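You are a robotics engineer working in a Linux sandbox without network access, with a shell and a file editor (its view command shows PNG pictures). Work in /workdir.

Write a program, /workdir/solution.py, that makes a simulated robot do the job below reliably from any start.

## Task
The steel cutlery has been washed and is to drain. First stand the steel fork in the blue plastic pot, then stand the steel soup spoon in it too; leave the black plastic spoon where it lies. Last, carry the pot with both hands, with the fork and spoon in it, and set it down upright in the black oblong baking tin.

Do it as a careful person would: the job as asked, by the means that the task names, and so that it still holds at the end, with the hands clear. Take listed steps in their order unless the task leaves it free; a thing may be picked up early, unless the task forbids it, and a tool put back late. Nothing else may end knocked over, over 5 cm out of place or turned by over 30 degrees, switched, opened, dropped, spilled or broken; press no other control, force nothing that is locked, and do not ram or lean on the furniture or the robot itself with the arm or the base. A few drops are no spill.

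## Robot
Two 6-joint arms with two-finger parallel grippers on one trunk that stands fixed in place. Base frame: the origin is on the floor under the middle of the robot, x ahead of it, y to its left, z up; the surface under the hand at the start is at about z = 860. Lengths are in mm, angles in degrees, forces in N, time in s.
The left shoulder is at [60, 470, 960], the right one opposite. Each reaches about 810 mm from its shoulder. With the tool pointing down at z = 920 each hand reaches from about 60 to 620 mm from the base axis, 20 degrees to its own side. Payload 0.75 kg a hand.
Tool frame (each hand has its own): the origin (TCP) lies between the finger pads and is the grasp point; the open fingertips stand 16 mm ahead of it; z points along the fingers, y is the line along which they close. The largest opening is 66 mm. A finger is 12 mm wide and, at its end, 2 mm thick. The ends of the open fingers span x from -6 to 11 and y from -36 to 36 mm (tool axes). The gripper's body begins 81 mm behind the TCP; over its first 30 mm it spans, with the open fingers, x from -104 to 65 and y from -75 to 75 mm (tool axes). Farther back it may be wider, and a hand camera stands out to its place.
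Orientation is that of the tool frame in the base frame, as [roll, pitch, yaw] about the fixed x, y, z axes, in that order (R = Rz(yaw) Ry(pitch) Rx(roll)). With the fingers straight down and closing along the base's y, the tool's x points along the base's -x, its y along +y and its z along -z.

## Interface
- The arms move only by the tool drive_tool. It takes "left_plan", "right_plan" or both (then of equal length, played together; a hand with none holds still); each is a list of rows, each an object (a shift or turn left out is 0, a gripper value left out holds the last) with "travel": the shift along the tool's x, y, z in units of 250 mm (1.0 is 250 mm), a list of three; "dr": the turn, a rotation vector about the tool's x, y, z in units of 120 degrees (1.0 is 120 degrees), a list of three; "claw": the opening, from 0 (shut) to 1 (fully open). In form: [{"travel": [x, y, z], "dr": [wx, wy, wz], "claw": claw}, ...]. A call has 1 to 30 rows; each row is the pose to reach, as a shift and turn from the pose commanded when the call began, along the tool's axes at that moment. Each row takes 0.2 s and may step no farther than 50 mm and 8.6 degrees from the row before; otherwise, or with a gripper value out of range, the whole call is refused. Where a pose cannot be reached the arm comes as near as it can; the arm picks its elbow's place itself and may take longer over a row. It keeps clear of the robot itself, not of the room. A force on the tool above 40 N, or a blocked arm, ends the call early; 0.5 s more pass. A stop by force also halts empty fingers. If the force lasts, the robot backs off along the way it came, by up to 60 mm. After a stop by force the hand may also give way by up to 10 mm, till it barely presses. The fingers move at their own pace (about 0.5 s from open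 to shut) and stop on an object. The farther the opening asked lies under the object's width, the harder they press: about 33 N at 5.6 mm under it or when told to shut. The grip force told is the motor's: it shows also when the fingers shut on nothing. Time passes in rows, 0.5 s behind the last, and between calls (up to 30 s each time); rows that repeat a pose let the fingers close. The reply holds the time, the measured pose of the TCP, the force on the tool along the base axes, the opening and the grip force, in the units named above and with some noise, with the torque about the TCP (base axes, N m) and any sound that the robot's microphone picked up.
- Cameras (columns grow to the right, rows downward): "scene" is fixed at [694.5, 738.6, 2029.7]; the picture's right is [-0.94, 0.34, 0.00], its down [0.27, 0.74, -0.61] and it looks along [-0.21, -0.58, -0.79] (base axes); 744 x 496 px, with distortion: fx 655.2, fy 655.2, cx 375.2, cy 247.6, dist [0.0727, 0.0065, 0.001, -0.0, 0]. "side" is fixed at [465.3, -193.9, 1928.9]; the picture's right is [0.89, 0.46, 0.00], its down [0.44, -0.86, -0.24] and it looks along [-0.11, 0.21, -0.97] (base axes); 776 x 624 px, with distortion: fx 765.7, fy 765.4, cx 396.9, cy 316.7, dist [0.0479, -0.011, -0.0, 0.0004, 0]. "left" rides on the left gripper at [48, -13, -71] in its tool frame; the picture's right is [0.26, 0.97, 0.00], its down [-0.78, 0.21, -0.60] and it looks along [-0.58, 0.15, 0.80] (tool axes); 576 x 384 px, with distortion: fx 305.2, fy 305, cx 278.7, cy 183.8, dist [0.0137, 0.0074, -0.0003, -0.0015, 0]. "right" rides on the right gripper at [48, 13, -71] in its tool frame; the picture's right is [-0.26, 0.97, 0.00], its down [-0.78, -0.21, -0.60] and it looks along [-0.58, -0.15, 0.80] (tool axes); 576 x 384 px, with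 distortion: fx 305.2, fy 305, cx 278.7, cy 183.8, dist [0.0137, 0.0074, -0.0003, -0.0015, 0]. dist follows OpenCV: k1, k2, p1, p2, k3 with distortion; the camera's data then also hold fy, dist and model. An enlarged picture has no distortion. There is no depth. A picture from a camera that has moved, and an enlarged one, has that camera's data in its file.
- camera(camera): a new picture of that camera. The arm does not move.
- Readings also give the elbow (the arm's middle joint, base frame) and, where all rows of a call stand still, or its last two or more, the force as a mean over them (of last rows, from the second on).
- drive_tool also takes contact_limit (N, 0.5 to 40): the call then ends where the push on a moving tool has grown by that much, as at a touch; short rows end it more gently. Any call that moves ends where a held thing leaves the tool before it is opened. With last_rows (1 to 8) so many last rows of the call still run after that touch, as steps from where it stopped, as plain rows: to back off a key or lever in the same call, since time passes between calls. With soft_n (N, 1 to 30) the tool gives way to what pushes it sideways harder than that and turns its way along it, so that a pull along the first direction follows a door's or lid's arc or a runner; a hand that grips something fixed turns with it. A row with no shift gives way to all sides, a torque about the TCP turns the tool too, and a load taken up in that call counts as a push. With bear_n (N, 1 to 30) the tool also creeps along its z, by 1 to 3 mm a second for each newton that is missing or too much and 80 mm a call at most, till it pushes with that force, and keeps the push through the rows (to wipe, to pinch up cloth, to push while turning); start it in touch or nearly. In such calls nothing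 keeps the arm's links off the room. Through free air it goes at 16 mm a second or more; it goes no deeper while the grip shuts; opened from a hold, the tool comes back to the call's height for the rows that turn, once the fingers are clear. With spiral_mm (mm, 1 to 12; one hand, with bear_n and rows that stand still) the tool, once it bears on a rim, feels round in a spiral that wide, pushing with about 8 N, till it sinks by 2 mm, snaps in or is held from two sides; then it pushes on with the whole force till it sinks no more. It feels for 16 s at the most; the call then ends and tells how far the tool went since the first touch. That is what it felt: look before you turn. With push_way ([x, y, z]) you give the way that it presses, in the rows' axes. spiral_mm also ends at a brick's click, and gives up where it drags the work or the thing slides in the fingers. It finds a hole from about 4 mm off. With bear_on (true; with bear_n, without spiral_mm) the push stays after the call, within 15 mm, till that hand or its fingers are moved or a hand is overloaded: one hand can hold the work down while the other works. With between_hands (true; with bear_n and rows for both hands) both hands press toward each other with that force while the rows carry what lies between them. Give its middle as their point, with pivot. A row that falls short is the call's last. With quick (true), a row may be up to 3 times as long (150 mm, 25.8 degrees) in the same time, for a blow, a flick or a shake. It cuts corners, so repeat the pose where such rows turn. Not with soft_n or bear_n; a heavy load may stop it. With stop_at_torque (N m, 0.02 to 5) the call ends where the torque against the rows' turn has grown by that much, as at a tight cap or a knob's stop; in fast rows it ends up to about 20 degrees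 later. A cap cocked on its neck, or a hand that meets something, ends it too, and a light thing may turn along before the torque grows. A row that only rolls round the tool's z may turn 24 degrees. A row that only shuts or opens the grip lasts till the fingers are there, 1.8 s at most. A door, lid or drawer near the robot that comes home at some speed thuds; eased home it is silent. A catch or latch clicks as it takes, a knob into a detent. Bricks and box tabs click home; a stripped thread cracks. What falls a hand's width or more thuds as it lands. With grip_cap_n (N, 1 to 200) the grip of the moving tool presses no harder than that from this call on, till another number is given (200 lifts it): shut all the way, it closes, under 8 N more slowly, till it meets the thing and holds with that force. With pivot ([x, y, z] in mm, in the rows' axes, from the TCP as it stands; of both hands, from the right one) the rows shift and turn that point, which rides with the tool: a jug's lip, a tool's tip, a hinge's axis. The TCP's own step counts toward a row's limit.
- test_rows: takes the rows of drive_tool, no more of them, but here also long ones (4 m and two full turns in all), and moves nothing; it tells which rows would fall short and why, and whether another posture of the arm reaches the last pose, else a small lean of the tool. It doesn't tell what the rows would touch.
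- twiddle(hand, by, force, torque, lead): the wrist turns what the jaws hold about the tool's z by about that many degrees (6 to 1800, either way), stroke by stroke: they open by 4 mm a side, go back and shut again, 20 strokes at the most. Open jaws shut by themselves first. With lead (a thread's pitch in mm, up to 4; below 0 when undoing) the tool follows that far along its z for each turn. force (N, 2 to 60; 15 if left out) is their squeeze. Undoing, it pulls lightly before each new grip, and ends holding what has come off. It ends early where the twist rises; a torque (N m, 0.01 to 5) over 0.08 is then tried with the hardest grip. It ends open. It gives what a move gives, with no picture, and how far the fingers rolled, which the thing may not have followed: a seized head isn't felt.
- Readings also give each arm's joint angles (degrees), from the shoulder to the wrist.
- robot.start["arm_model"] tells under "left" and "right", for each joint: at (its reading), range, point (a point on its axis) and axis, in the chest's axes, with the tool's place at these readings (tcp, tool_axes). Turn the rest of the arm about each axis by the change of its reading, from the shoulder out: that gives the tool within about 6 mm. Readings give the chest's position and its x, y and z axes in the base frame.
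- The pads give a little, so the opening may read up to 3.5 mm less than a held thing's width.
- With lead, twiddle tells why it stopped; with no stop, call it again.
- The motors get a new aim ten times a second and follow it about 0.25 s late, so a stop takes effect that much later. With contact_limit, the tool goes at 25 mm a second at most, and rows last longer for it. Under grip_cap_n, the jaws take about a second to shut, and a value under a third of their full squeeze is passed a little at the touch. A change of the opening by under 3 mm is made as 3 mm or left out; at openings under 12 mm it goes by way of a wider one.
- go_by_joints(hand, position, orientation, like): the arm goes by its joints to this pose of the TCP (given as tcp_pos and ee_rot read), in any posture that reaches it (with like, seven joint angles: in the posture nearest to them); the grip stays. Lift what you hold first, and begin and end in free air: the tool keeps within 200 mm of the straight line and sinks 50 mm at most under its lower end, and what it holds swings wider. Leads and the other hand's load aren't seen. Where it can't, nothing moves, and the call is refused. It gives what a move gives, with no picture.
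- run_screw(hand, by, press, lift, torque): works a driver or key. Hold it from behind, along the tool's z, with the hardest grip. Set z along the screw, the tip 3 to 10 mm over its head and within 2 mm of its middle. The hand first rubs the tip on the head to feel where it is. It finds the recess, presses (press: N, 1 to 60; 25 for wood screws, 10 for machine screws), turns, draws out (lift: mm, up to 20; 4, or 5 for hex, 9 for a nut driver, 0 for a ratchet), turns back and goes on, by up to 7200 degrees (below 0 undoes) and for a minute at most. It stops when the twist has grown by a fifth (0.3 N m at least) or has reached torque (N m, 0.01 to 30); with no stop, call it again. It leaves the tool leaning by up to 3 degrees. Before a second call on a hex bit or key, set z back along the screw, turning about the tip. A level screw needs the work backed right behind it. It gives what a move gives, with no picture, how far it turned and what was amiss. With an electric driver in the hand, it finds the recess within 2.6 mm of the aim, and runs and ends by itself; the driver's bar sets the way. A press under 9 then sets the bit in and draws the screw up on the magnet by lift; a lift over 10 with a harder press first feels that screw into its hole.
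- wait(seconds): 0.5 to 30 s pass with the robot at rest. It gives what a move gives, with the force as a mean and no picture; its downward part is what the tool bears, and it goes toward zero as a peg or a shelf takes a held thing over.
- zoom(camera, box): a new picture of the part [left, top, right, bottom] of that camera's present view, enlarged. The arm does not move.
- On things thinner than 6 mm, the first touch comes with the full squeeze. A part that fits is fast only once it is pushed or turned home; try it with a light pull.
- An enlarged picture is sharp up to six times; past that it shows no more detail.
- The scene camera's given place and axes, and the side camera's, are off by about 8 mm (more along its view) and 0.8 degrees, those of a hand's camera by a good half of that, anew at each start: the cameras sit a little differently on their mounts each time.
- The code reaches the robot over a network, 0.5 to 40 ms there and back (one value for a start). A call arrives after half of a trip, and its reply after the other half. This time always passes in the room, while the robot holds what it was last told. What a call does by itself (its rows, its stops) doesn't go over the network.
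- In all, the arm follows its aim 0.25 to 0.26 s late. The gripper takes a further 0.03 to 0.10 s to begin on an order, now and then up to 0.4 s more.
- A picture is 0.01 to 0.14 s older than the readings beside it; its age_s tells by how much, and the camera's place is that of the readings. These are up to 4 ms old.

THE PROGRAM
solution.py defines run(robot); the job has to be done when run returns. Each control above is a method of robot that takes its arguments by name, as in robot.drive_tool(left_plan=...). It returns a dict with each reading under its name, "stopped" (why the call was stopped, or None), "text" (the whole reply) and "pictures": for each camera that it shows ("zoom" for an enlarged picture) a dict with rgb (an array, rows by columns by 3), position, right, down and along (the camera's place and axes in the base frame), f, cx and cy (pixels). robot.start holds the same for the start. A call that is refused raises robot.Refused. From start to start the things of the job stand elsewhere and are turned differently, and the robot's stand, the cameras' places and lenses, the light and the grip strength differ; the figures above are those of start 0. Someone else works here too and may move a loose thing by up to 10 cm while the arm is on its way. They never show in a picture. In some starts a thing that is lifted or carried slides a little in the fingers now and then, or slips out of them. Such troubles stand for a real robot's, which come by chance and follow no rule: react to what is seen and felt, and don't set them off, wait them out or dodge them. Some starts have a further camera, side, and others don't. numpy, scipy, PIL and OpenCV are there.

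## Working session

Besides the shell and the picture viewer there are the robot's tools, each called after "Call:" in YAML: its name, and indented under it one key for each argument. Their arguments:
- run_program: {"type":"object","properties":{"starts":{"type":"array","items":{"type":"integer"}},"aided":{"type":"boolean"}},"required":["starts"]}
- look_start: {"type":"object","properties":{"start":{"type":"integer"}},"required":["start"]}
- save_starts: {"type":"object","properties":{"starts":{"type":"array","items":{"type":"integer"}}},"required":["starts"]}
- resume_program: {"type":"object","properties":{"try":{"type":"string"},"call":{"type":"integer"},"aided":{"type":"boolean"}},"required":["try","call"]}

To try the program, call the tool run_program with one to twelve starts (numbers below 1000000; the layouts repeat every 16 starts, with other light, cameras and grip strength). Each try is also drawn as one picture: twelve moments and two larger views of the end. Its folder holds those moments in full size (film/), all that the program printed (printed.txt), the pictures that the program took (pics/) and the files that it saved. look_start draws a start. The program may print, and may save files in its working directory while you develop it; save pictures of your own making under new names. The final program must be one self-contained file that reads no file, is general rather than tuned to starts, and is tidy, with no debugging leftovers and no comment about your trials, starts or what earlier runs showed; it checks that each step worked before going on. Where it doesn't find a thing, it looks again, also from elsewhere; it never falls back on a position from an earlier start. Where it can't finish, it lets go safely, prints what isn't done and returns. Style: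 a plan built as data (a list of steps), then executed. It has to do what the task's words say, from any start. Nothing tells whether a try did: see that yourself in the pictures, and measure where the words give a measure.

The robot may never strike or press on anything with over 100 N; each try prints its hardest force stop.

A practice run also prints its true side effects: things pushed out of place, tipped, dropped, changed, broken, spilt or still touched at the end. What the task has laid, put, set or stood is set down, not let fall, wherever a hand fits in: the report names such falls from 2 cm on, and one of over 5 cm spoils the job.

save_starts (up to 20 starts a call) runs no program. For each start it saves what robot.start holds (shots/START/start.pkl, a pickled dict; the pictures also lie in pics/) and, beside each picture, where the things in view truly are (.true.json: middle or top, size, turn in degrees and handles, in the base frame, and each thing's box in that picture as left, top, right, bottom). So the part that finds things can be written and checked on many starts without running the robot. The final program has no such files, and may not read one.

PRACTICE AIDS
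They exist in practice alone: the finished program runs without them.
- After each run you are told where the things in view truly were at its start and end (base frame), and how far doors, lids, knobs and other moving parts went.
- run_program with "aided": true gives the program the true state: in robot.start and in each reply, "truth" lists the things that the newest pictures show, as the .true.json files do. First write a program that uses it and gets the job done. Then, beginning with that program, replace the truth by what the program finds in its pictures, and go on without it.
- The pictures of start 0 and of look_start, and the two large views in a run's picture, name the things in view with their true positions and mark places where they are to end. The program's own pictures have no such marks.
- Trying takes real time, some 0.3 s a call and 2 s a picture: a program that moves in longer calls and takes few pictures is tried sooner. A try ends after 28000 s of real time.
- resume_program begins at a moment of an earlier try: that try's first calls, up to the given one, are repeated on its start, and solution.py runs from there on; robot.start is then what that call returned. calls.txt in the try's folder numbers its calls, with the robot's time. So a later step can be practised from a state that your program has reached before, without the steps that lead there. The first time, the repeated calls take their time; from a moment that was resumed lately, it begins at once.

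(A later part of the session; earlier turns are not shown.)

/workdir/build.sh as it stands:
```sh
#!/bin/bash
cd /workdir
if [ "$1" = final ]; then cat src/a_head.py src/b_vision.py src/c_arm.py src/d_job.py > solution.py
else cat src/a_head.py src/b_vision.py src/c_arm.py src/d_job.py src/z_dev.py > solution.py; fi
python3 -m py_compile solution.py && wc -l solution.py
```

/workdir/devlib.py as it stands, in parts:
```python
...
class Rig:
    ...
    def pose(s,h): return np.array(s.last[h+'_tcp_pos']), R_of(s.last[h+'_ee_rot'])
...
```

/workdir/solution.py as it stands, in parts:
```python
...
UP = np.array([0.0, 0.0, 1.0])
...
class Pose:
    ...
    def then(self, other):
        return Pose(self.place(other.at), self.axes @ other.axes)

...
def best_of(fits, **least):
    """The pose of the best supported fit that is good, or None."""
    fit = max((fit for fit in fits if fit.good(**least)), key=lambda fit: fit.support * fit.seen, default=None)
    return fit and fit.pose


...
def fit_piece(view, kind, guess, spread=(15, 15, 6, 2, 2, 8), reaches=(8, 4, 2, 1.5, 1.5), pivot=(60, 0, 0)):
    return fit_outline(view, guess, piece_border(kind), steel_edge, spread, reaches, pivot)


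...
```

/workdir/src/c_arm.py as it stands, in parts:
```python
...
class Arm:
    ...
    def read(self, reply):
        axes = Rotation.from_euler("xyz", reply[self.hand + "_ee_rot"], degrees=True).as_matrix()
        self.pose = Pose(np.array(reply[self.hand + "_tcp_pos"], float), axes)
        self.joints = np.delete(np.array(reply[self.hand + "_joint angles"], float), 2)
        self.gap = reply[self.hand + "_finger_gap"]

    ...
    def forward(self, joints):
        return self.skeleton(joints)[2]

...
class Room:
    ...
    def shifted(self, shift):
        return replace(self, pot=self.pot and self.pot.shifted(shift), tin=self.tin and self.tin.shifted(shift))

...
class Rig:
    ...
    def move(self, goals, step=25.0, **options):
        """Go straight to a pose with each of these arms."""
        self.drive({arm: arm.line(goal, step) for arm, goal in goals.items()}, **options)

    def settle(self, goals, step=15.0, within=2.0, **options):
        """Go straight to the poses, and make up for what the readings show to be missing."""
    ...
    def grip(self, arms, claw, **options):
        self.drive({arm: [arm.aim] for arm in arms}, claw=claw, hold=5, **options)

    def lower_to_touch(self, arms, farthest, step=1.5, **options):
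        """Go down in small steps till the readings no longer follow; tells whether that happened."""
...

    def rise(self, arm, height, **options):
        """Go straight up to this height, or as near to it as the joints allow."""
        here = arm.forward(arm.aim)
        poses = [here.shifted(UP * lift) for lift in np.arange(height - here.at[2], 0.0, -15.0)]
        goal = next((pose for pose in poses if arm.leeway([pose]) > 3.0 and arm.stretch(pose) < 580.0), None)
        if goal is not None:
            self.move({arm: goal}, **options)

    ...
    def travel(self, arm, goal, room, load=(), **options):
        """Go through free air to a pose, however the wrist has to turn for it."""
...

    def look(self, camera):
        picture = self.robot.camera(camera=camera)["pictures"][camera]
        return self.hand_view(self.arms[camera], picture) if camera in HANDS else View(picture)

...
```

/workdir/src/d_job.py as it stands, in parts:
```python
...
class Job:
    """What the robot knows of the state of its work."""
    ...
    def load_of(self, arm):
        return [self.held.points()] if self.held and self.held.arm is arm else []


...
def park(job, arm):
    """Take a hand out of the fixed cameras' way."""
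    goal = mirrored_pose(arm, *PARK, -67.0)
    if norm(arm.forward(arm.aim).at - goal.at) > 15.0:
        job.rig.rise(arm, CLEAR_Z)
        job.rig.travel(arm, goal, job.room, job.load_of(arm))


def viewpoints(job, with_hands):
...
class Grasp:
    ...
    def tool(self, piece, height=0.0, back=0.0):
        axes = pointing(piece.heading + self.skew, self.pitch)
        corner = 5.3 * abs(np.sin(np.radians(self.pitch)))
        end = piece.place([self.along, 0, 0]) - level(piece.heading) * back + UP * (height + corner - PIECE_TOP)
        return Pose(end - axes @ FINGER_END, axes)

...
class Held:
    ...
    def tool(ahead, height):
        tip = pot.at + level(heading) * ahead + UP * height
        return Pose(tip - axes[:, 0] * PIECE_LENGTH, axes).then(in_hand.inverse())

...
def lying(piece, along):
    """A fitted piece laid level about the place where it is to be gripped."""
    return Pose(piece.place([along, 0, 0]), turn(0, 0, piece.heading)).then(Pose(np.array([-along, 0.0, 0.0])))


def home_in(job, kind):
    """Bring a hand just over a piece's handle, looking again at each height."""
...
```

```bash
cd /workdir && head -75 runs/007_start0/printed.txt | cut -c1-260
```

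```text
== pick up the fork
[1] t=6.8 travel<park<survey l n=29 p=[ 119.6  330.  1078.3] d=[-0.4  0.   3.3] dR=[-1.2 -0.5  0. ] F=[5.1, -7.4, 7.5] gap=66.0 g=0.1
[2] t=13.3 travel<park<survey r n=30 p=[ 147.3 -275.9 1132.4] d=[27.3 54.1 57.4] dR=[  1.2  -0.7 -13.3] F=[5.2, 9.0, 9.7] gap=66.0 g=0.0
[3] t=16.5 travel<park<survey r n=13 p=[ 119.5 -329.7 1077.4] d=[-0.5  0.3  2.4] dR=[ 1.4 -0.9 -0. ] F=[1.4, 9.7, 9.2] gap=66.0 g=0.1
      TRUTH [4] fork ([294.0, 180.0, 863.0], -90.0, 1) [857.0, 868.0]
      TRUTH [4] cutlery pot ([372.0, 57.0, 918.0], -92.0, 0) [860.0, 975.0]
      TRUTH [4] soup spoon ([368.0, -143.0, 863.0], -97.0, 1) [857.0, 868.0]
      TRUTH [4] pie tin ([631.0, 47.0, 877.0], 99.0, 0) [860.0, 895.0]
      TRUTH [4] salad spoon ([324.0, 350.0, 863.0], -90.0, 1) [857.0, 868.0]
   [5] best_of sight 1.00/1.00 [] -> <[367.8  48.4 859.9] h-0 t0.0>
   [5] best_of find_tin 1.00/0.80 1.00/0.40 1.00/0.41 [] -> <[628.4  38.2 859.5] h99 t1.7>
   [6] recognise  ['fork'] -> <[291.6 268.4 868.7] h-91 t2.9>
   [6] survey  [] -> {pot: <[367.8  48.4 859.9] h-0 t0.0>, tin: <[628.4  38.2 859.5] h99 t1.7>, fork: <[291.6 268.4 868.7] h-91 t2.9>}
   [6] choose_grasp  [] -> Grasp(left s42 a10)
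[7] t=21.4 travel<home_in<pick_up l n=15 p=[ 291.3  299.3 1034.1] d=[-0.6  1.   4.9] dR=[-1.  -0.7  0.3] F=[-9.0, 5.4, -3.8] gap=66.0 g=0.1
   [8] recognise  ['fork'] -> <[292.9 280.2 874.6] h-90 t1.3>
   [8] choose_grasp  [] -> Grasp(left s42 a10)
[11] t=24.8 move<settle<home_in l n=9 p=[296.  286.4 938.4] d=[ 3.2 -3.   7.5] dR=[-1.  -0.8  0.3] F=[0.0, -1.2, 8.5] gap=36.1 g=0.2
[12] t=25.9 move<settle<home_in l n=3 p=[291.4 290.1 930.1] d=[ 1.7 -2.3  5.2] dR=[-0.9 -0.6  0.2] F=[12.4, -7.9, -0.6] gap=36.1 g=0.1
   [13] best_of home_in 1.00/0.98 0.92/0.36 1.00/0.24 1.00/0.90 0.92/0.40 1.00/0.26 1.00/0.98 0.90/0.35 1.00/0.27 [] -> <[293.5 280.2 870.8] h-90 t0.5>
[16] t=28.4 move<settle<home_in l n=6 p=[294.9 237.2 907.5] d=[ 1.  -0.7  6.8] dR=[-1.  -0.9 -0.2] F=[-8.8, 9.1, 0.2] gap=36.1 g=0.2
[17] t=29.5 move<settle<home_in l n=3 p=[294.2 235.6 901.6] d=[ 1.4 -3.   6.9] dR=[-1.2 -0.6 -0.2] F=[1.3, -0.3, 6.2] gap=36.1 g=0.1
[18] t=30.6 move<settle<home_in l n=3 p=[295.1 237.4 900.5] d=[ 2.6 -3.4  6.8] dR=[-1.2 -0.6  0.1] F=[8.8, -8.8, -2.9] gap=36.1 g=0.0
      TRUTH [19] fork ([254.0, 235.0, 863.0], -95.0, 1) [857.0, 868.0]
   [19] best_of home_in 0.88/0.00 0.79/0.00 0.89/0.05 0.86/0.00 0.78/0.00 0.87/0.06 0.89/0.00 0.80/0.00 0.90/0.06 [] -> None
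Could not pick up the fork: the fork is no longer under the hand.
== pick up the fork
[20] t=33.3 move<rise<park l n=9 p=[ 292.1  242.9 1063.2] d=[-0.4  2.1  3.2] dR=[-0.9 -0.6 -0.1] F=[0.2, -2.0, -9.0] gap=36.1 g=0.1
[21] t=36.8 travel<park<survey l n=15 p=[ 120.   330.6 1078.2] d=[0.  0.6 3.2] dR=[-1.  -0.5 -0.1] F=[5.0, -8.4, 3.6] gap=36.1 g=0.1
   [23] best_of sight 1.00/1.00 [] -> <[376.2  64.2 859.9] h0 t0.0>
   [23] best_of find_tin 1.00/1.00 1.00/0.41 1.00/0.43 [] -> <[635.1  55.  859.2] h99 t0.1>
   [24] recognise  ['fork'] -> None
   [25] recognise  ['fork'] -> <[265.  339.  864.1] h-95 t1.0>
   [25] survey  [] -> {pot: <[376.2  64.2 859.9] h0 t0.0>, tin: <[635.1  55.  859.2] h99 t0.1>, fork: <[265.  339.  864.1] h-95 t1.0>}
   [25] choose_grasp  [] -> Grasp(left s42 a10)
[26] t=42.7 travel<home_in<pick_up l n=18 p=[ 268.   370.1 1028.8] d=[0.7 1.3 3.7] dR=[-0.8 -0.6  0.3] F=[-8.6, 2.3, -4.2] gap=66.0 g=0.1
   [27] recognise  ['fork'] -> <[261.3 335.1 875.3] h-94 t2.0>
   [27] choose_grasp  [] -> Grasp(left s42 a10)
[30] t=46.2 move<settle<home_in l n=9 p=[263.1 341.8 935.2] d=[ 1.1 -2.4  4.2] dR=[-0.9 -0.8  0.1] F=[-0.2, -0.7, 6.9] gap=36.1 g=0.1
[31] t=47.4 move<settle<home_in l n=3 p=[261.7 343.3 930.8] d=[ 0.9 -3.3  3.9] dR=[-1.  -0.8 -0. ] F=[0.4, -2.1, 7.8] gap=36.1 g=0.0
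   [32] best_of home_in 1.00/0.97 0.91/0.22 1.00/0.25 1.00/0.88 0.91/0.22 1.00/0.33 1.00/0.97 0.89/0.35 1.00/0.34 [] -> <[261.1 333.7 870.2] h-94 t0.4>
[35] t=50.1 move<settle<home_in l n=7 p=[258.2 288.8 903.8] d=[ 0.2 -2.8  3.7] dR=[-1.  -0.5  0.1] F=[-8.4, 7.5, 0.9] gap=36.1 g=0.1
[36] t=51.2 move<settle<home_in l n=3 p=[259.7 291.4 901.4] d=[ 2.  -2.9  4.9] dR=[-0.9 -0.5 -0. ] F=[0.7, -1.3, 7.7] gap=36.1 g=0.1
[37] t=52.3 move<settle<home_in l n=3 p=[257.1 291.2 899.5] d=[ 1.1 -3.3  4.3] dR=[-0.9 -0.5 -0.1] F=[10.1, -6.9, -1.6] gap=36.1 g=0.1
   [38] best_of home_in 0.87/0.97 0.79/0.43 0.89/0.24 0.86/0.97 0.78/0.22 0.89/0.24 0.88/0.97 0.81/0.44 0.90/0.22 [] -> <[261.1 334.4 868.9] h-94 t0.2>
[39] t=54.5 move<pick_up l n=5 p=[258.1 292.5 890.7] d=[ 1.3 -3.   5.7] dR=[-1.  -0.5  0.1] F=[0.1, -0.9, 7.6] gap=36.1 g=0.0
[40] t=55.5 move<lower_to_touch<pick_up l n=2 p=[258.1 293.1 888.7] d=[ 1.3 -2.4  5.2] dR=[-1.  -0.5  0.1] F=[0.5, -1.5, 8.7] gap=36.1 g=0.0
[41] t=56.4 move<lower_to_touch<pick_up l n=2 p=[258.2 293.4 886.6] d=[ 1.4 -2.1  4.6] dR=[-1.  -0.6  0.2] F=[0.4, -1.5, 8.2] gap=36.1 g=0.0
[42] t=57.3 move<lower_to_touch<pick_up l n=2 p=[257.9 293.2 884.7] d=[ 1.1 -2.3  4.2] dR=[-0.9 -0.4  0.2] F=[-1.4, -0.6, 6.8] gap=36.1 g=0.1
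[43] t=58.2 move<lower_to_touch<pick_up l n=2 p=[258.4 293.2 883.7] d=[ 1.6 -2.3  4.7] dR=[-0.9 -0.5  0.2] F=[0.8, -1.3, 7.8] gap=36.1 g=0.1
[44] t=59.2 move<lower_to_touch<pick_up l n=2 p=[259.3 292.6 882.1] d=[ 2.5 -2.9  4.6] dR=[-1.  -0.5  0.2] F=[1.2, 0.1, 7.7] gap=36.1 g=0.1
[45] t=60.1 move<lower_to_touch<pick_up l n=2 p=[258.9 292.8 881.6] d=[ 2.1 -2.7  5.6] dR=[-0.9 -0.5  0.2] F=[0.9, -0.5, 7.7] gap=36.1 g=0.0
[46] t=61.0 move<lower_to_touch<pick_up l n=2 p=[258.7 293.1 880.1] d=[ 1.9 -2.4  5.6] dR=[-1.  -0.6  0.2] F=[0.8, -0.8, 6.9] gap=36.1 g=0.1
[47] t=61.9 move<lower_to_touch<pick_up l n=2 p=[258.9 293.2 878. ] d=[ 2.1 -2.3  5. ] dR=[-1.  -0.5  0.1] F=[-0.9, 0.3, 9.5] gap=36.1 g=0.6
[48] t=62.9 move<lower_to_touch<pick_up l n=2 p=[259.  293.3 877.9] d=[ 2.2 -2.2  6.4] dR=[-1.  -0.5  0.2] F=[-5.1, 2.9, 9.9] gap=36.1 g=1.1
[49] t=63.8 move<lower_to_touch<pick_up l n=2 p=[259.2 293.3 877.9] d=[ 2.4 -2.2  7.9] dR=[-1.1 -0.6  0.1] F=[-2.3, 2.7, 19.8] gap=36.6 g=1.8
STOP time: 64.6 | left_tcp_pos: [255.1, 293.2, 877.7] | left_ee_rot: [-179.9, 11.0, 85.9] | left_contact_force: [-2.5, 2.2, -1.1] | left_mean force: [-5.49, 4.12, 22.15] | left_wrist_torque: [-0.22, -0.26, 0.11] | left_finger_gap: 28.3 | left_gripper_force: 0.
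[50] t=64.6 grip<pick_up l n=7 p=[255.1 293.2 877.7] d=[-0.3  0.2 -0.3] dR=[-0. -0.  0.] F=[-2.5, 2.2, -1.1] gap=28.3 g=0.1
Could not pick up the fork: stopped in row 1 (left hand): the force on the tool passed its limit at 50 N (the readings are from after the stop); the commanded pose is now the measured one.
== pick up the fork
[51] t=67.1 move<rise<park l n=10 p=[ 253.8  295.  1061.9] d=[-1.6  2.   1.9] dR=[-0.2 -0.5 -0.2] F=[1.0, -1.9, -8.7] gap=12.0 g=33.1
[52] t=71.1 travel<park<survey l n=17 p=[ 120.5  329.  1077.1] d=[ 0.5 -1.   2.1] dR=[-0.6 -0.4  0. ] F=[4.3, -8.9, 6.0] gap=12.0 g=33.3
      TRUTH [53] fork ([142.0, 278.0, 1052.0], -66.0, 9) [1033.0, 1071.0]
   [54] best_of sight 1.00/1.00 [] -> <[367.9  48.2 859.9] h-0 t0.0>
   [54] best_of find_tin 1.00/0.80 1.00/0.40 1.00/0.41 [] -> <[628.3  38.1 859.4] h99 t1.7>
   [55] recognise  ['fork'] -> None
   [56] recognise  ['fork'] -> None
   [57] recognise  ['fork'] -> None
      TRUTH [58] fork ([142.0, 278.0, 1052.0], -67.0, 9) [1033.0, 1071.0]
   [58] recognise  ['fork'] -> None
   [58] best_of sight 1.00/1.00 [] -> <[376.2  64.2 859.9] h0 t0.0>
   [58] best_of find_tin 1.00/1.00 1.00/0.41 1.00/0.43 [] -> <[635.1  55.  859.2] h99 t0.1>
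      TRUTH [59] fork ([141.0, 278.0, 1052.0], -67.0, 9) [1033.0, 1071.0]
   [59] recognise  ['fork'] -> None
   [60] recognise  ['fork'] -> None
```

View /workdir/runs/007_start0/film.png

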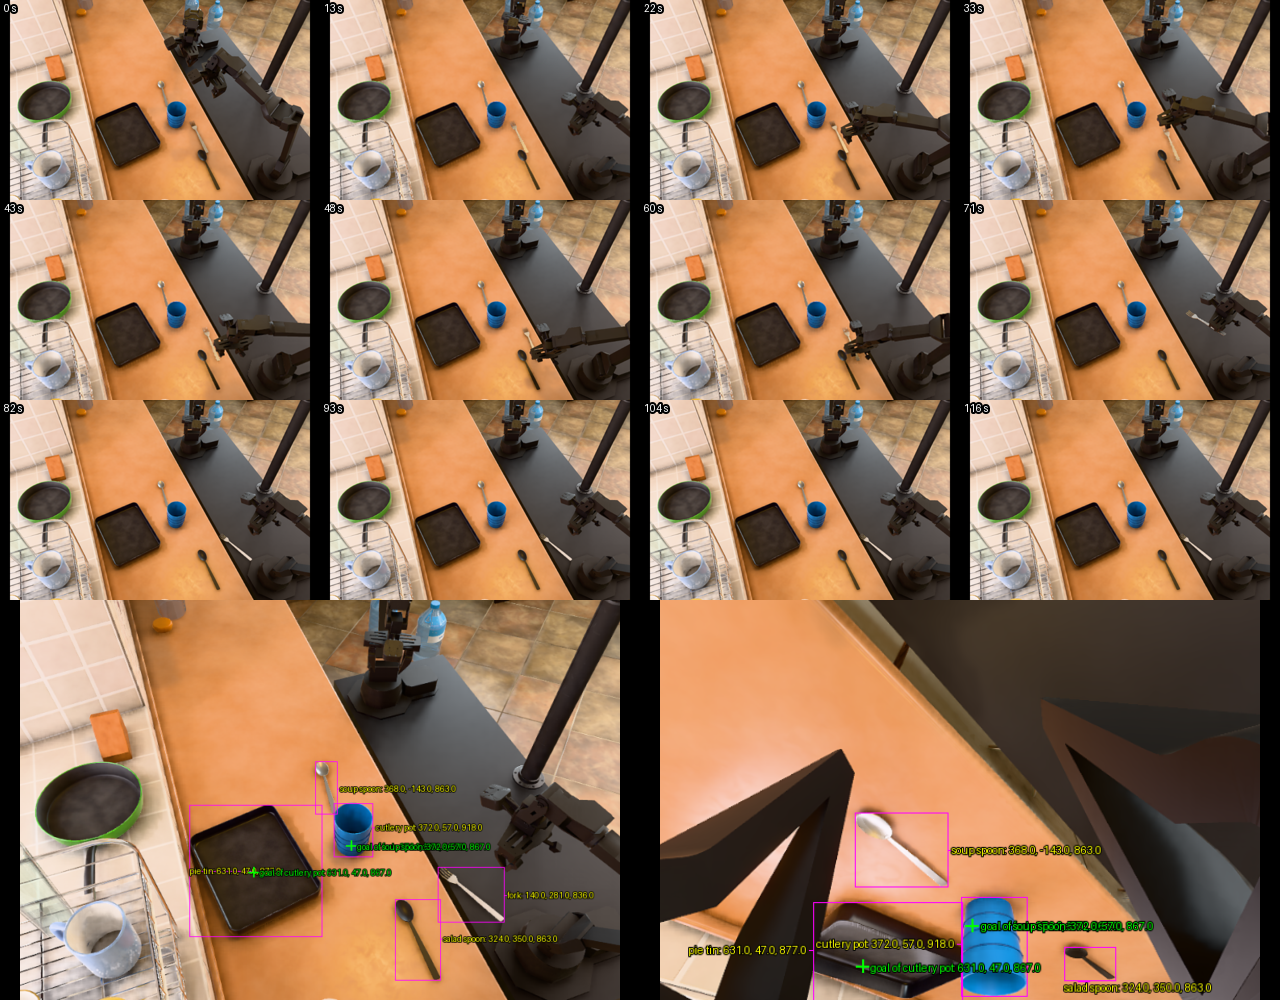

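```bash
cd /workdir && python3 - <<'EOF'
c=open('src/c_arm.py').read()
c=c.replace('''    def look(self, camera):''','''    def anchor(self, arm):
        """Give the present command again as an absolute pose, so that no error stays in the relative ones."""
        angles = Rotation.from_matrix(arm.command.axes).as_euler("xyz", degrees=True)
        arm.read(self.robot.go_by_joints(hand=arm.hand, position=arm.command.at.tolist(), orientation=angles.tolist(),
                                         like=np.insert(arm.aim, 2, 0.0).tolist()))

    def look(self, camera):''',1)
c=c.replace('''    def rise(self''','''    def hover(self, arm, height):
        """Lift off what the hand touches and come down again till it reads this much above it."""
        goal = arm.pose.at[2] + height
        self.move({arm: arm.forward(arm.aim).shifted((height + 9.0) * UP)}, step=5.0, hold=0)
        for _ in range(10):
            above = arm.pose.at[2] - goal
            if above < 0.3:
                break
            self.move({arm: arm.forward(arm.aim).shifted(-min(0.6 * above + 0.2, 3.0) * UP)}, hold=0)

    def rise(self''',1)
open('src/c_arm.py','w').write(c)
d=open('src/d_job.py').read()
d=d.replace('''        job.rig.travel(arm, goal, job.room, job.load_of(arm))
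''','''        job.rig.travel(arm, goal, job.room, job.load_of(arm))
        job.rig.anchor(arm)
''')
open('src/d_job.py','w').write(d)
EOF
cat > tmp/e_pinch.py <<'EOF'

def _real_run(robot):
    job=Job(robot); rig=job.rig
    for i in range(3):
        try: grasp,piece=home_in(job,'fork'); break
        except Setback as e: print('setback',e)
    arm=grasp.arm
    for pitch,h in ((10,0.5),(10,1.5),(10,2.5),(10,3.5),(0,0.5),(0,2.0),(0,3.0),(35,0.5),(35,1.5),(35,2.5),(-20,0.5),(-20,2.0)):
        g=replace(grasp,pitch=pitch)
        try:
            rig.settle({arm:g.tool(piece,18.)},claw=36/66)
            v=rig.look(arm.hand)
            piece=lying(best_of([fit_piece(v,'fork',piece.then(Pose(np.array([x,y,0.]))),(6,8,2,2,3,3)) for x,y in product((0,-6,6),(0,-8,8))],seen=.3,support=.5),42)
            missing=arm.forward(arm.aim).at-arm.pose.at
            rig.move({arm:g.tool(piece,8.).shifted(missing)},step=5.,claw=27/66)
            rig.lower_to_touch([arm],24.); z0=arm.pose.at[2]
            rig.hover(arm,h); z1=arm.pose.at[2]
            rig.grip([arm],0.); z2=arm.pose.at[2]; g1=arm.gap
            rig.move({arm:arm.forward(arm.aim).shifted(20*UP)},step=8.)
            rig.look(arm.hand); print(f'RESULT pitch {pitch} h {h}: touch {z0} hover {z1-z0:.1f} shut {z2-z0:.1f} gap {g1} lifted gap {arm.gap} piece z {piece.at[2]:.1f}')
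            rig.move({arm:arm.forward(arm.aim).shifted(-(arm.pose.at[2]-z1-1.5)*UP)},step=5.)
            rig.grip([arm],36/66)
        except Setback as e: print('RESULT setback',pitch,h,e)
EOF
./build.sh && cat tmp/e_pinch.py >> solution.py
```

```text
1423 solution.py
```

Call:
run_program:
  starts: [2,4]
  aided: true

```text
start 2: the program ran to its end; ended at 318 s after 282 calls; force stops 0; side effects: none; picture: runs/008_start2/film.png
truly, at the start (base frame, mm): fork middle [279.0, 187.0, 863.0], turned -89.0 degrees; cutlery pot middle [376.0, 50.0, 918.0], turned -90.0 degrees; soup spoon middle [276.0, -53.0, 862.0], turned 15.0 degrees; pie tin middle [610.0, 13.0, 877.0], turned 0.0 degrees; salad spoon middle [346.0, 350.0, 863.0], turned -90.0 degrees
truly, at the end (base frame, mm): fork middle [285.0, 190.0, 863.0], turned -92.0 degrees; cutlery pot middle [376.0, 50.0, 918.0], turned -90.0 degrees; soup spoon middle [276.0, -53.0, 862.0], turned 15.0 degrees; pie tin middle [610.0, 13.0, 877.0], turned 0.0 degrees; salad spoon middle [346.0, 350.0, 863.0], turned -90.0 degrees; cutlery drawer middle [403.0, 447.0, 708.0], slid to 0.0 (shut 0.0, open 351.0); utensil drawer middle [404.0, -63.0, 708.0], slid to 0.0 (shut 0.0, open 351.0); drinking bottle middle [600.0, 510.0, 977.0], turned -90.0 degrees
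truly, parts that move: cutlery drawer slides from 0 (shut) to 351 (open) mm: 0 at the start, 0 to 0 on the way, 0 at the end; utensil drawer slides from 0 (shut) to 351 (open) mm: 0 at the start, 0 to 0 on the way, 0 at the end
to_touch<_real_run l n=2 p=[292.7 229.2 886.3] d=[ 1.3  1.3 -1.1] dR=[-0.5 -0.2 -0.1] F=[1.0, -2.7, 6.0] gap=27.4 g=0.1
[270] t=304.3 move<lower_to_touch<_real_run l n=2 p=[293.2 229.2 884.7] d=[ 1.8  1.3 -1.2] dR=[-0.5 -0.2  0. ] F=[1.4, -2.8, 6.2] gap=27.4 g=0.1
[271] t=305.2 move<lower_to_touch<_real_run l n=2 p=[293.1 229.1 883.4] d=[ 1.7  1.2 -1. ] dR=[-0.5 -0.2 -0.1] F=[1.5, -3.2, 6.9] gap=27.4 g=0.0
[272] t=306.1 move<lower_to_touch<_real_run l n=2 p=[292.8 229.6 881.2] d=[ 1.4  1.7 -1.7] dR=[-0.5 -0.2  0. ] F=[1.3, -1.9, 5.6] gap=27.4 g=0.0
[273] t=307.1 move<lower_to_touch<_real_run l n=2 p=[292.7 229.7 880.9] d=[ 1.3  1.8 -0.5] dR=[-0.5 -0.2 -0.1] F=[1.4, -2.4, 5.9] gap=27.4 g=0.1
[274] t=308.0 move<lower_to_touch<_real_run l n=2 p=[292.7 229.5 878.4] d=[ 1.3  1.6 -1.5] dR=[-0.4 -0.1  0.1] F=[0.4, -1.0, 5.2] gap=27.4 g=0.1
[275] t=308.9 move<lower_to_touch<_real_run l n=2 p=[292.9 229.5 878.1] d=[ 1.5  1.6 -0.3] dR=[-0.4 -0.2  0.2] F=[0.4, -0.5, 9.5] gap=27.1 g=0.0
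[276] t=309.9 move<lower_to_touch<_real_run l n=2 p=[292.9 229.5 878. ] d=[1.5 1.6 1.1] dR=[-0.4 -0.2  0.2] F=[-3.7, 3.0, 9.4] gap=27.1 g=0.0
[277] t=311.2 move<hover<_real_run l n=4 p=[293.  229.9 885.7] d=[ 1.6  2.  -2.2] dR=[-0.2  0.   0.1] F=[-2.2, 0.5, -9.2] gap=27.4 g=0.0
[278] t=312.1 move<hover<_real_run l n=2 p=[293.4 228.8 884.4] d=[ 2.   0.9 -0.5] dR=[-0.5 -0.1  0.1] F=[2.7, -2.6, 6.6] gap=27.4 g=0.0
[279] t=313.1 move<hover<_real_run l n=2 p=[293.  229.2 880.9] d=[ 1.6  1.3 -1.2] dR=[-0.6 -0.   0.1] F=[0.2, -3.3, 5.8] gap=27.4 g=0.1
[280] t=314.0 move<hover<_real_run l n=2 p=[293.1 229.2 879.6] d=[ 1.7  1.3 -1.7] dR=[-0.6 -0.   0.1] F=[1.0, -2.3, 6.5] gap=27.4 g=0.0
[281] t=316.1 grip<_real_run<run l n=7 p=[293.  229.5 879.3] d=[ 1.6  1.6 -2. ] dR=[-0.5 -0.   0.1] F=[-2.2, 1.4, 3.8] gap=11.4 g=29.0
STOP time: 318.3 | left_tcp_pos: [293.0, 230.4, 899.5] | left_ee_rot: [-179.9, -20.0, 83.8] | left_contact_force: [2.0, -1.9, 0.9] | left_wrist_torque: [0.14, 0.14, 0.06] | left_finger_gap: 0.0 | left_gripper_force: 20.4 | left_joint angles: [53.7, 12.5, 0.0, 108.1, -13.8, 74.9, -37.1] | left_elbow: [133.0, 371.0, 1240.0] | right_tcp_pos: [119.2, -330.5, 1076.1] | right_ee_rot: [179.8, 0.9, -112.9] | right_contact_force: [-
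[282] t=318.3 move<_real_run<run l n=5 p=[293.  230.4 899.5] d=[ 0.4 -0.3 -0.2] dR=[-0.   0.   0.1] F=[2.0, -1.9, 0.9] gap=0.0 g=20.4
RESULT setback -20 2.0 stopped in row 5 (left hand): the held thing left the tool; the commanded pose is now the measured one

start 4: the program ran to its end; ended at 26 s after 14 calls; force stops 0; side effects: none; picture: runs/008_start4/film.png
truly, at the start (base frame, mm): fork middle [304.0, 112.0, 863.0], turned -4.0 degrees; cutlery pot middle [356.0, 0.0, 918.0], turned -90.0 degrees; soup spoon middle [311.0, -199.0, 863.0], turned -2.0 degrees; pie tin middle [554.0, -65.0, 877.0], turned -95.0 degrees; salad spoon middle [326.0, 300.0, 863.0], turned -90.0 degrees
truly, at the end (base frame, mm): fork middle [304.0, 112.0, 863.0], turned -4.0 degrees; cutlery pot middle [356.0, 0.0, 918.0], turned -90.0 degrees; soup spoon middle [311.0, -199.0, 863.0], turned -2.0 degrees; pie tin middle [554.0, -65.0, 877.0], turned -95.0 degrees; salad spoon middle [326.0, 300.0, 863.0], turned -90.0 degrees; utensil drawer middle [404.0, -114.0, 708.0], slid to 0.0 (shut 0.0, open 351.0); cutlery drawer middle [403.0, 397.0, 708.0], slid to 0.0 (shut 0.0, open 351.0)
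truly, parts that move: utensil drawer slides from 0 (shut) to 351 (open) mm: 0 at the start, 0 to 0 on the way, 0 at the end; cutlery drawer slides from 0 (shut) to 351 (open) mm: 0 at the start, 0 to 0 on the way, 0 at the end
[1] t=7.1 travel<park<survey l n=30 p=[ 134.4  302.3 1107.9] d=[ 14.4 -27.7  32.9] dR=[-1.  -0.6  7.6] F=[3.7, -6.7, 8.3] gap=65.9 g=0.0
[2] t=9.4 travel<park<survey l n=9 p=[ 119.1  330.9 1077.5] d=[-0.9  0.9  2.5] dR=[-1.3 -0.9  0.2] F=[3.2, -6.9, 7.9] gap=65.9 g=0.1
[4] t=16.5 travel<park<survey r n=29 p=[ 120.  -329.7 1078.5] d=[-0.   0.3  3.5] dR=[ 1.3 -0.9 -0.2] F=[4.1, 5.5, 9.0] gap=65.9 g=0.1
      TRUTH [6] fork ([304.0, 112.0, 863.0], -4.0, 1) [857.0, 868.0]
      TRUTH [6] cutlery pot ([356.0, 0.0, 918.0], -90.0, 0) [860.0, 975.0]
      TRUTH [6] soup spoon ([311.0, -199.0, 863.0], -2.0, 1) [857.0, 868.0]
      TRUTH [6] pie tin ([554.0, -65.0, 877.0], -95.0, 0) [860.0, 895.0]
      TRUTH [6] salad spoon ([326.0, 300.0, 863.0], -90.0, 1) [857.0, 868.0]
   [7] best_of sight 1.00/1.00 [] -> <[351.    1.6 859.8] h-0 t0.1>
   [7] best_of find_tin 0.87/0.99 0.97/0.46 1.00/0.38 [] -> <[548.2 -65.3 857.3] h85 t0.8>
   [8] recognise  ['fork'] -> <[204.  119.6 863.8] h-4 t2.0>
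   [8] survey  [] -> {pot: <[351.    1.6 859.8] h-0 t0.1>, tin: <[548.2 -65.3 857.3] h85 t0.8>, fork: <[204.  119.6 863.8] h-4 t2.0>}
   [8] choose_grasp  [] -> Grasp(left s42 a10)
[9] t=22.6 travel<home_in<_real_run l n=18 p=[ 173.5  120.7 1026.3] d=[-0.7 -0.7  0.5] dR=[-0.2 -0.1 -0.2] F=[-2.2, 10.2, -2.8] gap=65.9 g=0.1
   [10] recognise  ['fork'] -> <[191.4  98.6 870.5] h-6 t1.8>
   [10] choose_grasp  [] -> Grasp(left s42 a10)
[13] t=25.8 move<settle<home_in l n=9 p=[182.5  98.8 928.1] d=[ 0.2 -0.8  1.6] dR=[-0.1  0.3 -0.1] F=[1.3, -1.6, 5.3] gap=36.0 g=0.1
Traceback (most recent call last):
  File "solution.py", line 1421, in run
    try: _real_run(p)
         ~~~~~~~~~^^^
  File "solution.py", line 1428, in _real_run
    try: grasp,piece=home_in(job,'fork'); break
                     ~~~~~~~^^^^^^^^^^^^
  File "solution.py", line 1046, in home_in
    view = rig.look(arm.hand)
  File "solution.py", line 784, in look
    picture = self.robot.camera(camera=camera)["pictures"][camera]
              ~~~~~~~~~~~~~~~~~^^^^^^^^^^^^^^^
  File "solution.py", line 1414, in call
    v = (t['centre'], t['yaw'], t['tilt'])
                      ~^^^^^^^
KeyError: 'yaw'
```

```bash
cd /workdir && ls && cat build.sh && wc -l src/* && grep RESULT runs/008_start2/printed.txt; cat tmp/e_pinch.py
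```

```text
__pycache__
build.sh
devlib.py
exp1.py
exp2.py
exp3.py
exp4.py
mont.py
pics
runs
shots
solution.py
src
start0
tmp
#!/bin/bash
cd /workdir
if [ "$1" = final ]; then cat src/a_head.py src/b_vision.py src/c_arm.py src/d_job.py > solution.py
else cat src/a_head.py src/b_vision.py src/c_arm.py src/d_job.py src/z_dev.py > solution.py; fi
python3 -m py_compile solution.py && wc -l solution.py
  139 src/a_head.py
  335 src/b_vision.py
  333 src/c_arm.py
  552 src/d_job.py
   64 src/z_dev.py
 1423 total
RESULT pitch 10 h 0.5: touch 876.2 hover 0.6 shut 0.1 gap 11.7 lifted gap 11.7 piece z 866.5
RESULT pitch 10 h 1.5: touch 876.2 hover 1.7 shut 1.3 gap 11.5 lifted gap 11.5 piece z 866.4
RESULT pitch 10 h 2.5: touch 876.0 hover 2.4 shut 2.2 gap 11.8 lifted gap 11.8 piece z 866.9
RESULT pitch 10 h 3.5: touch 876.0 hover 3.2 shut 2.8 gap 11.8 lifted gap 11.8 piece z 866.7
RESULT pitch 0 h 0.5: touch 876.1 hover 0.5 shut 0.3 gap 11.8 lifted gap 11.8 piece z 868.4
RESULT pitch 0 h 2.0: touch 876.3 hover 1.5 shut 1.0 gap 11.7 lifted gap 11.7 piece z 868.6
RESULT pitch 0 h 3.0: touch 875.9 hover 2.6 shut 2.3 gap 12.0 lifted gap 12.0 piece z 869.6
RESULT pitch 35 h 0.5: touch 873.3 hover 0.3 shut 0.1 gap 12.4 lifted gap 12.4 piece z 862.2
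RESULT pitch 35 h 1.5: touch 873.3 hover 1.3 shut 0.9 gap 11.8 lifted gap 11.8 piece z 861.2
RESULT pitch 35 h 2.5: touch 873.6 hover 2.7 shut 2.4 gap 11.7 lifted gap 11.7 piece z 860.5
RESULT pitch -20 h 0.5: touch 878.1 hover 0.7 shut 0.5 gap 11.4 lifted gap 11.4 piece z 869.7
RESULT setback -20 2.0 stopped in row 5 (left hand): the held thing left the tool; the commanded pose is now the measured one

def _real_run(robot):
    job=Job(robot); rig=job.rig
    for i in range(3):
        try: grasp,piece=home_in(job,'fork'); break
        except Setback as e: print('setback',e)
    arm=grasp.arm
    for pitch,h in ((10,0.5),(10,1.5),(10,2.5),(10,3.5),(0,0.5),(0,2.0),(0,3.0),(35,0.5),(35,1.5),(35,2.5),(-20,0.5),(-20,2.0)):
        g=replace(grasp,pitch=pitch)
        try:
            rig.settle({arm:g.tool(piece,18.)},claw=36/66)
            v=rig.look(arm.hand)
            piece=lying(best_of([fit_piece(v,'fork',piece.then(Pose(np.array([x,y,0.]))),(6,8,2,2,3,3)) for x,y in product((0,-6,6),(0,-8,8))],seen=.3,support=.5),42)
            missing=arm.forward(arm.aim).at-arm.pose.at
            rig.move({arm:g.tool(piece,8.).shifted(missing)},step=5.,claw=27/66)
            rig.lower_to_touch([arm],24.); z0=arm.pose.at[2]
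            rig.hover(arm,h); z1=arm.pose.at[2]
            rig.grip([arm],0.); z2=arm.pose.at[2]; g1=arm.gap
            rig.move({arm:arm.forward(arm.aim).shifted(20*UP)},step=8.)
            rig.look(arm.hand); print(f'RESULT pitch {pitch} h {h}: touch {z0} hover {z1-z0:.1f} shut {z2-z0:.1f} gap {g1} lifted gap {arm.gap} piece z {piece.at[2]:.1f}')
            rig.move({arm:arm.forward(arm.aim).shifted(-(arm.pose.at[2]-z1-1.5)*UP)},step=5.)
            rig.grip([arm],36/66)
        except Setback as e: print('RESULT setback',pitch,h,e)
```

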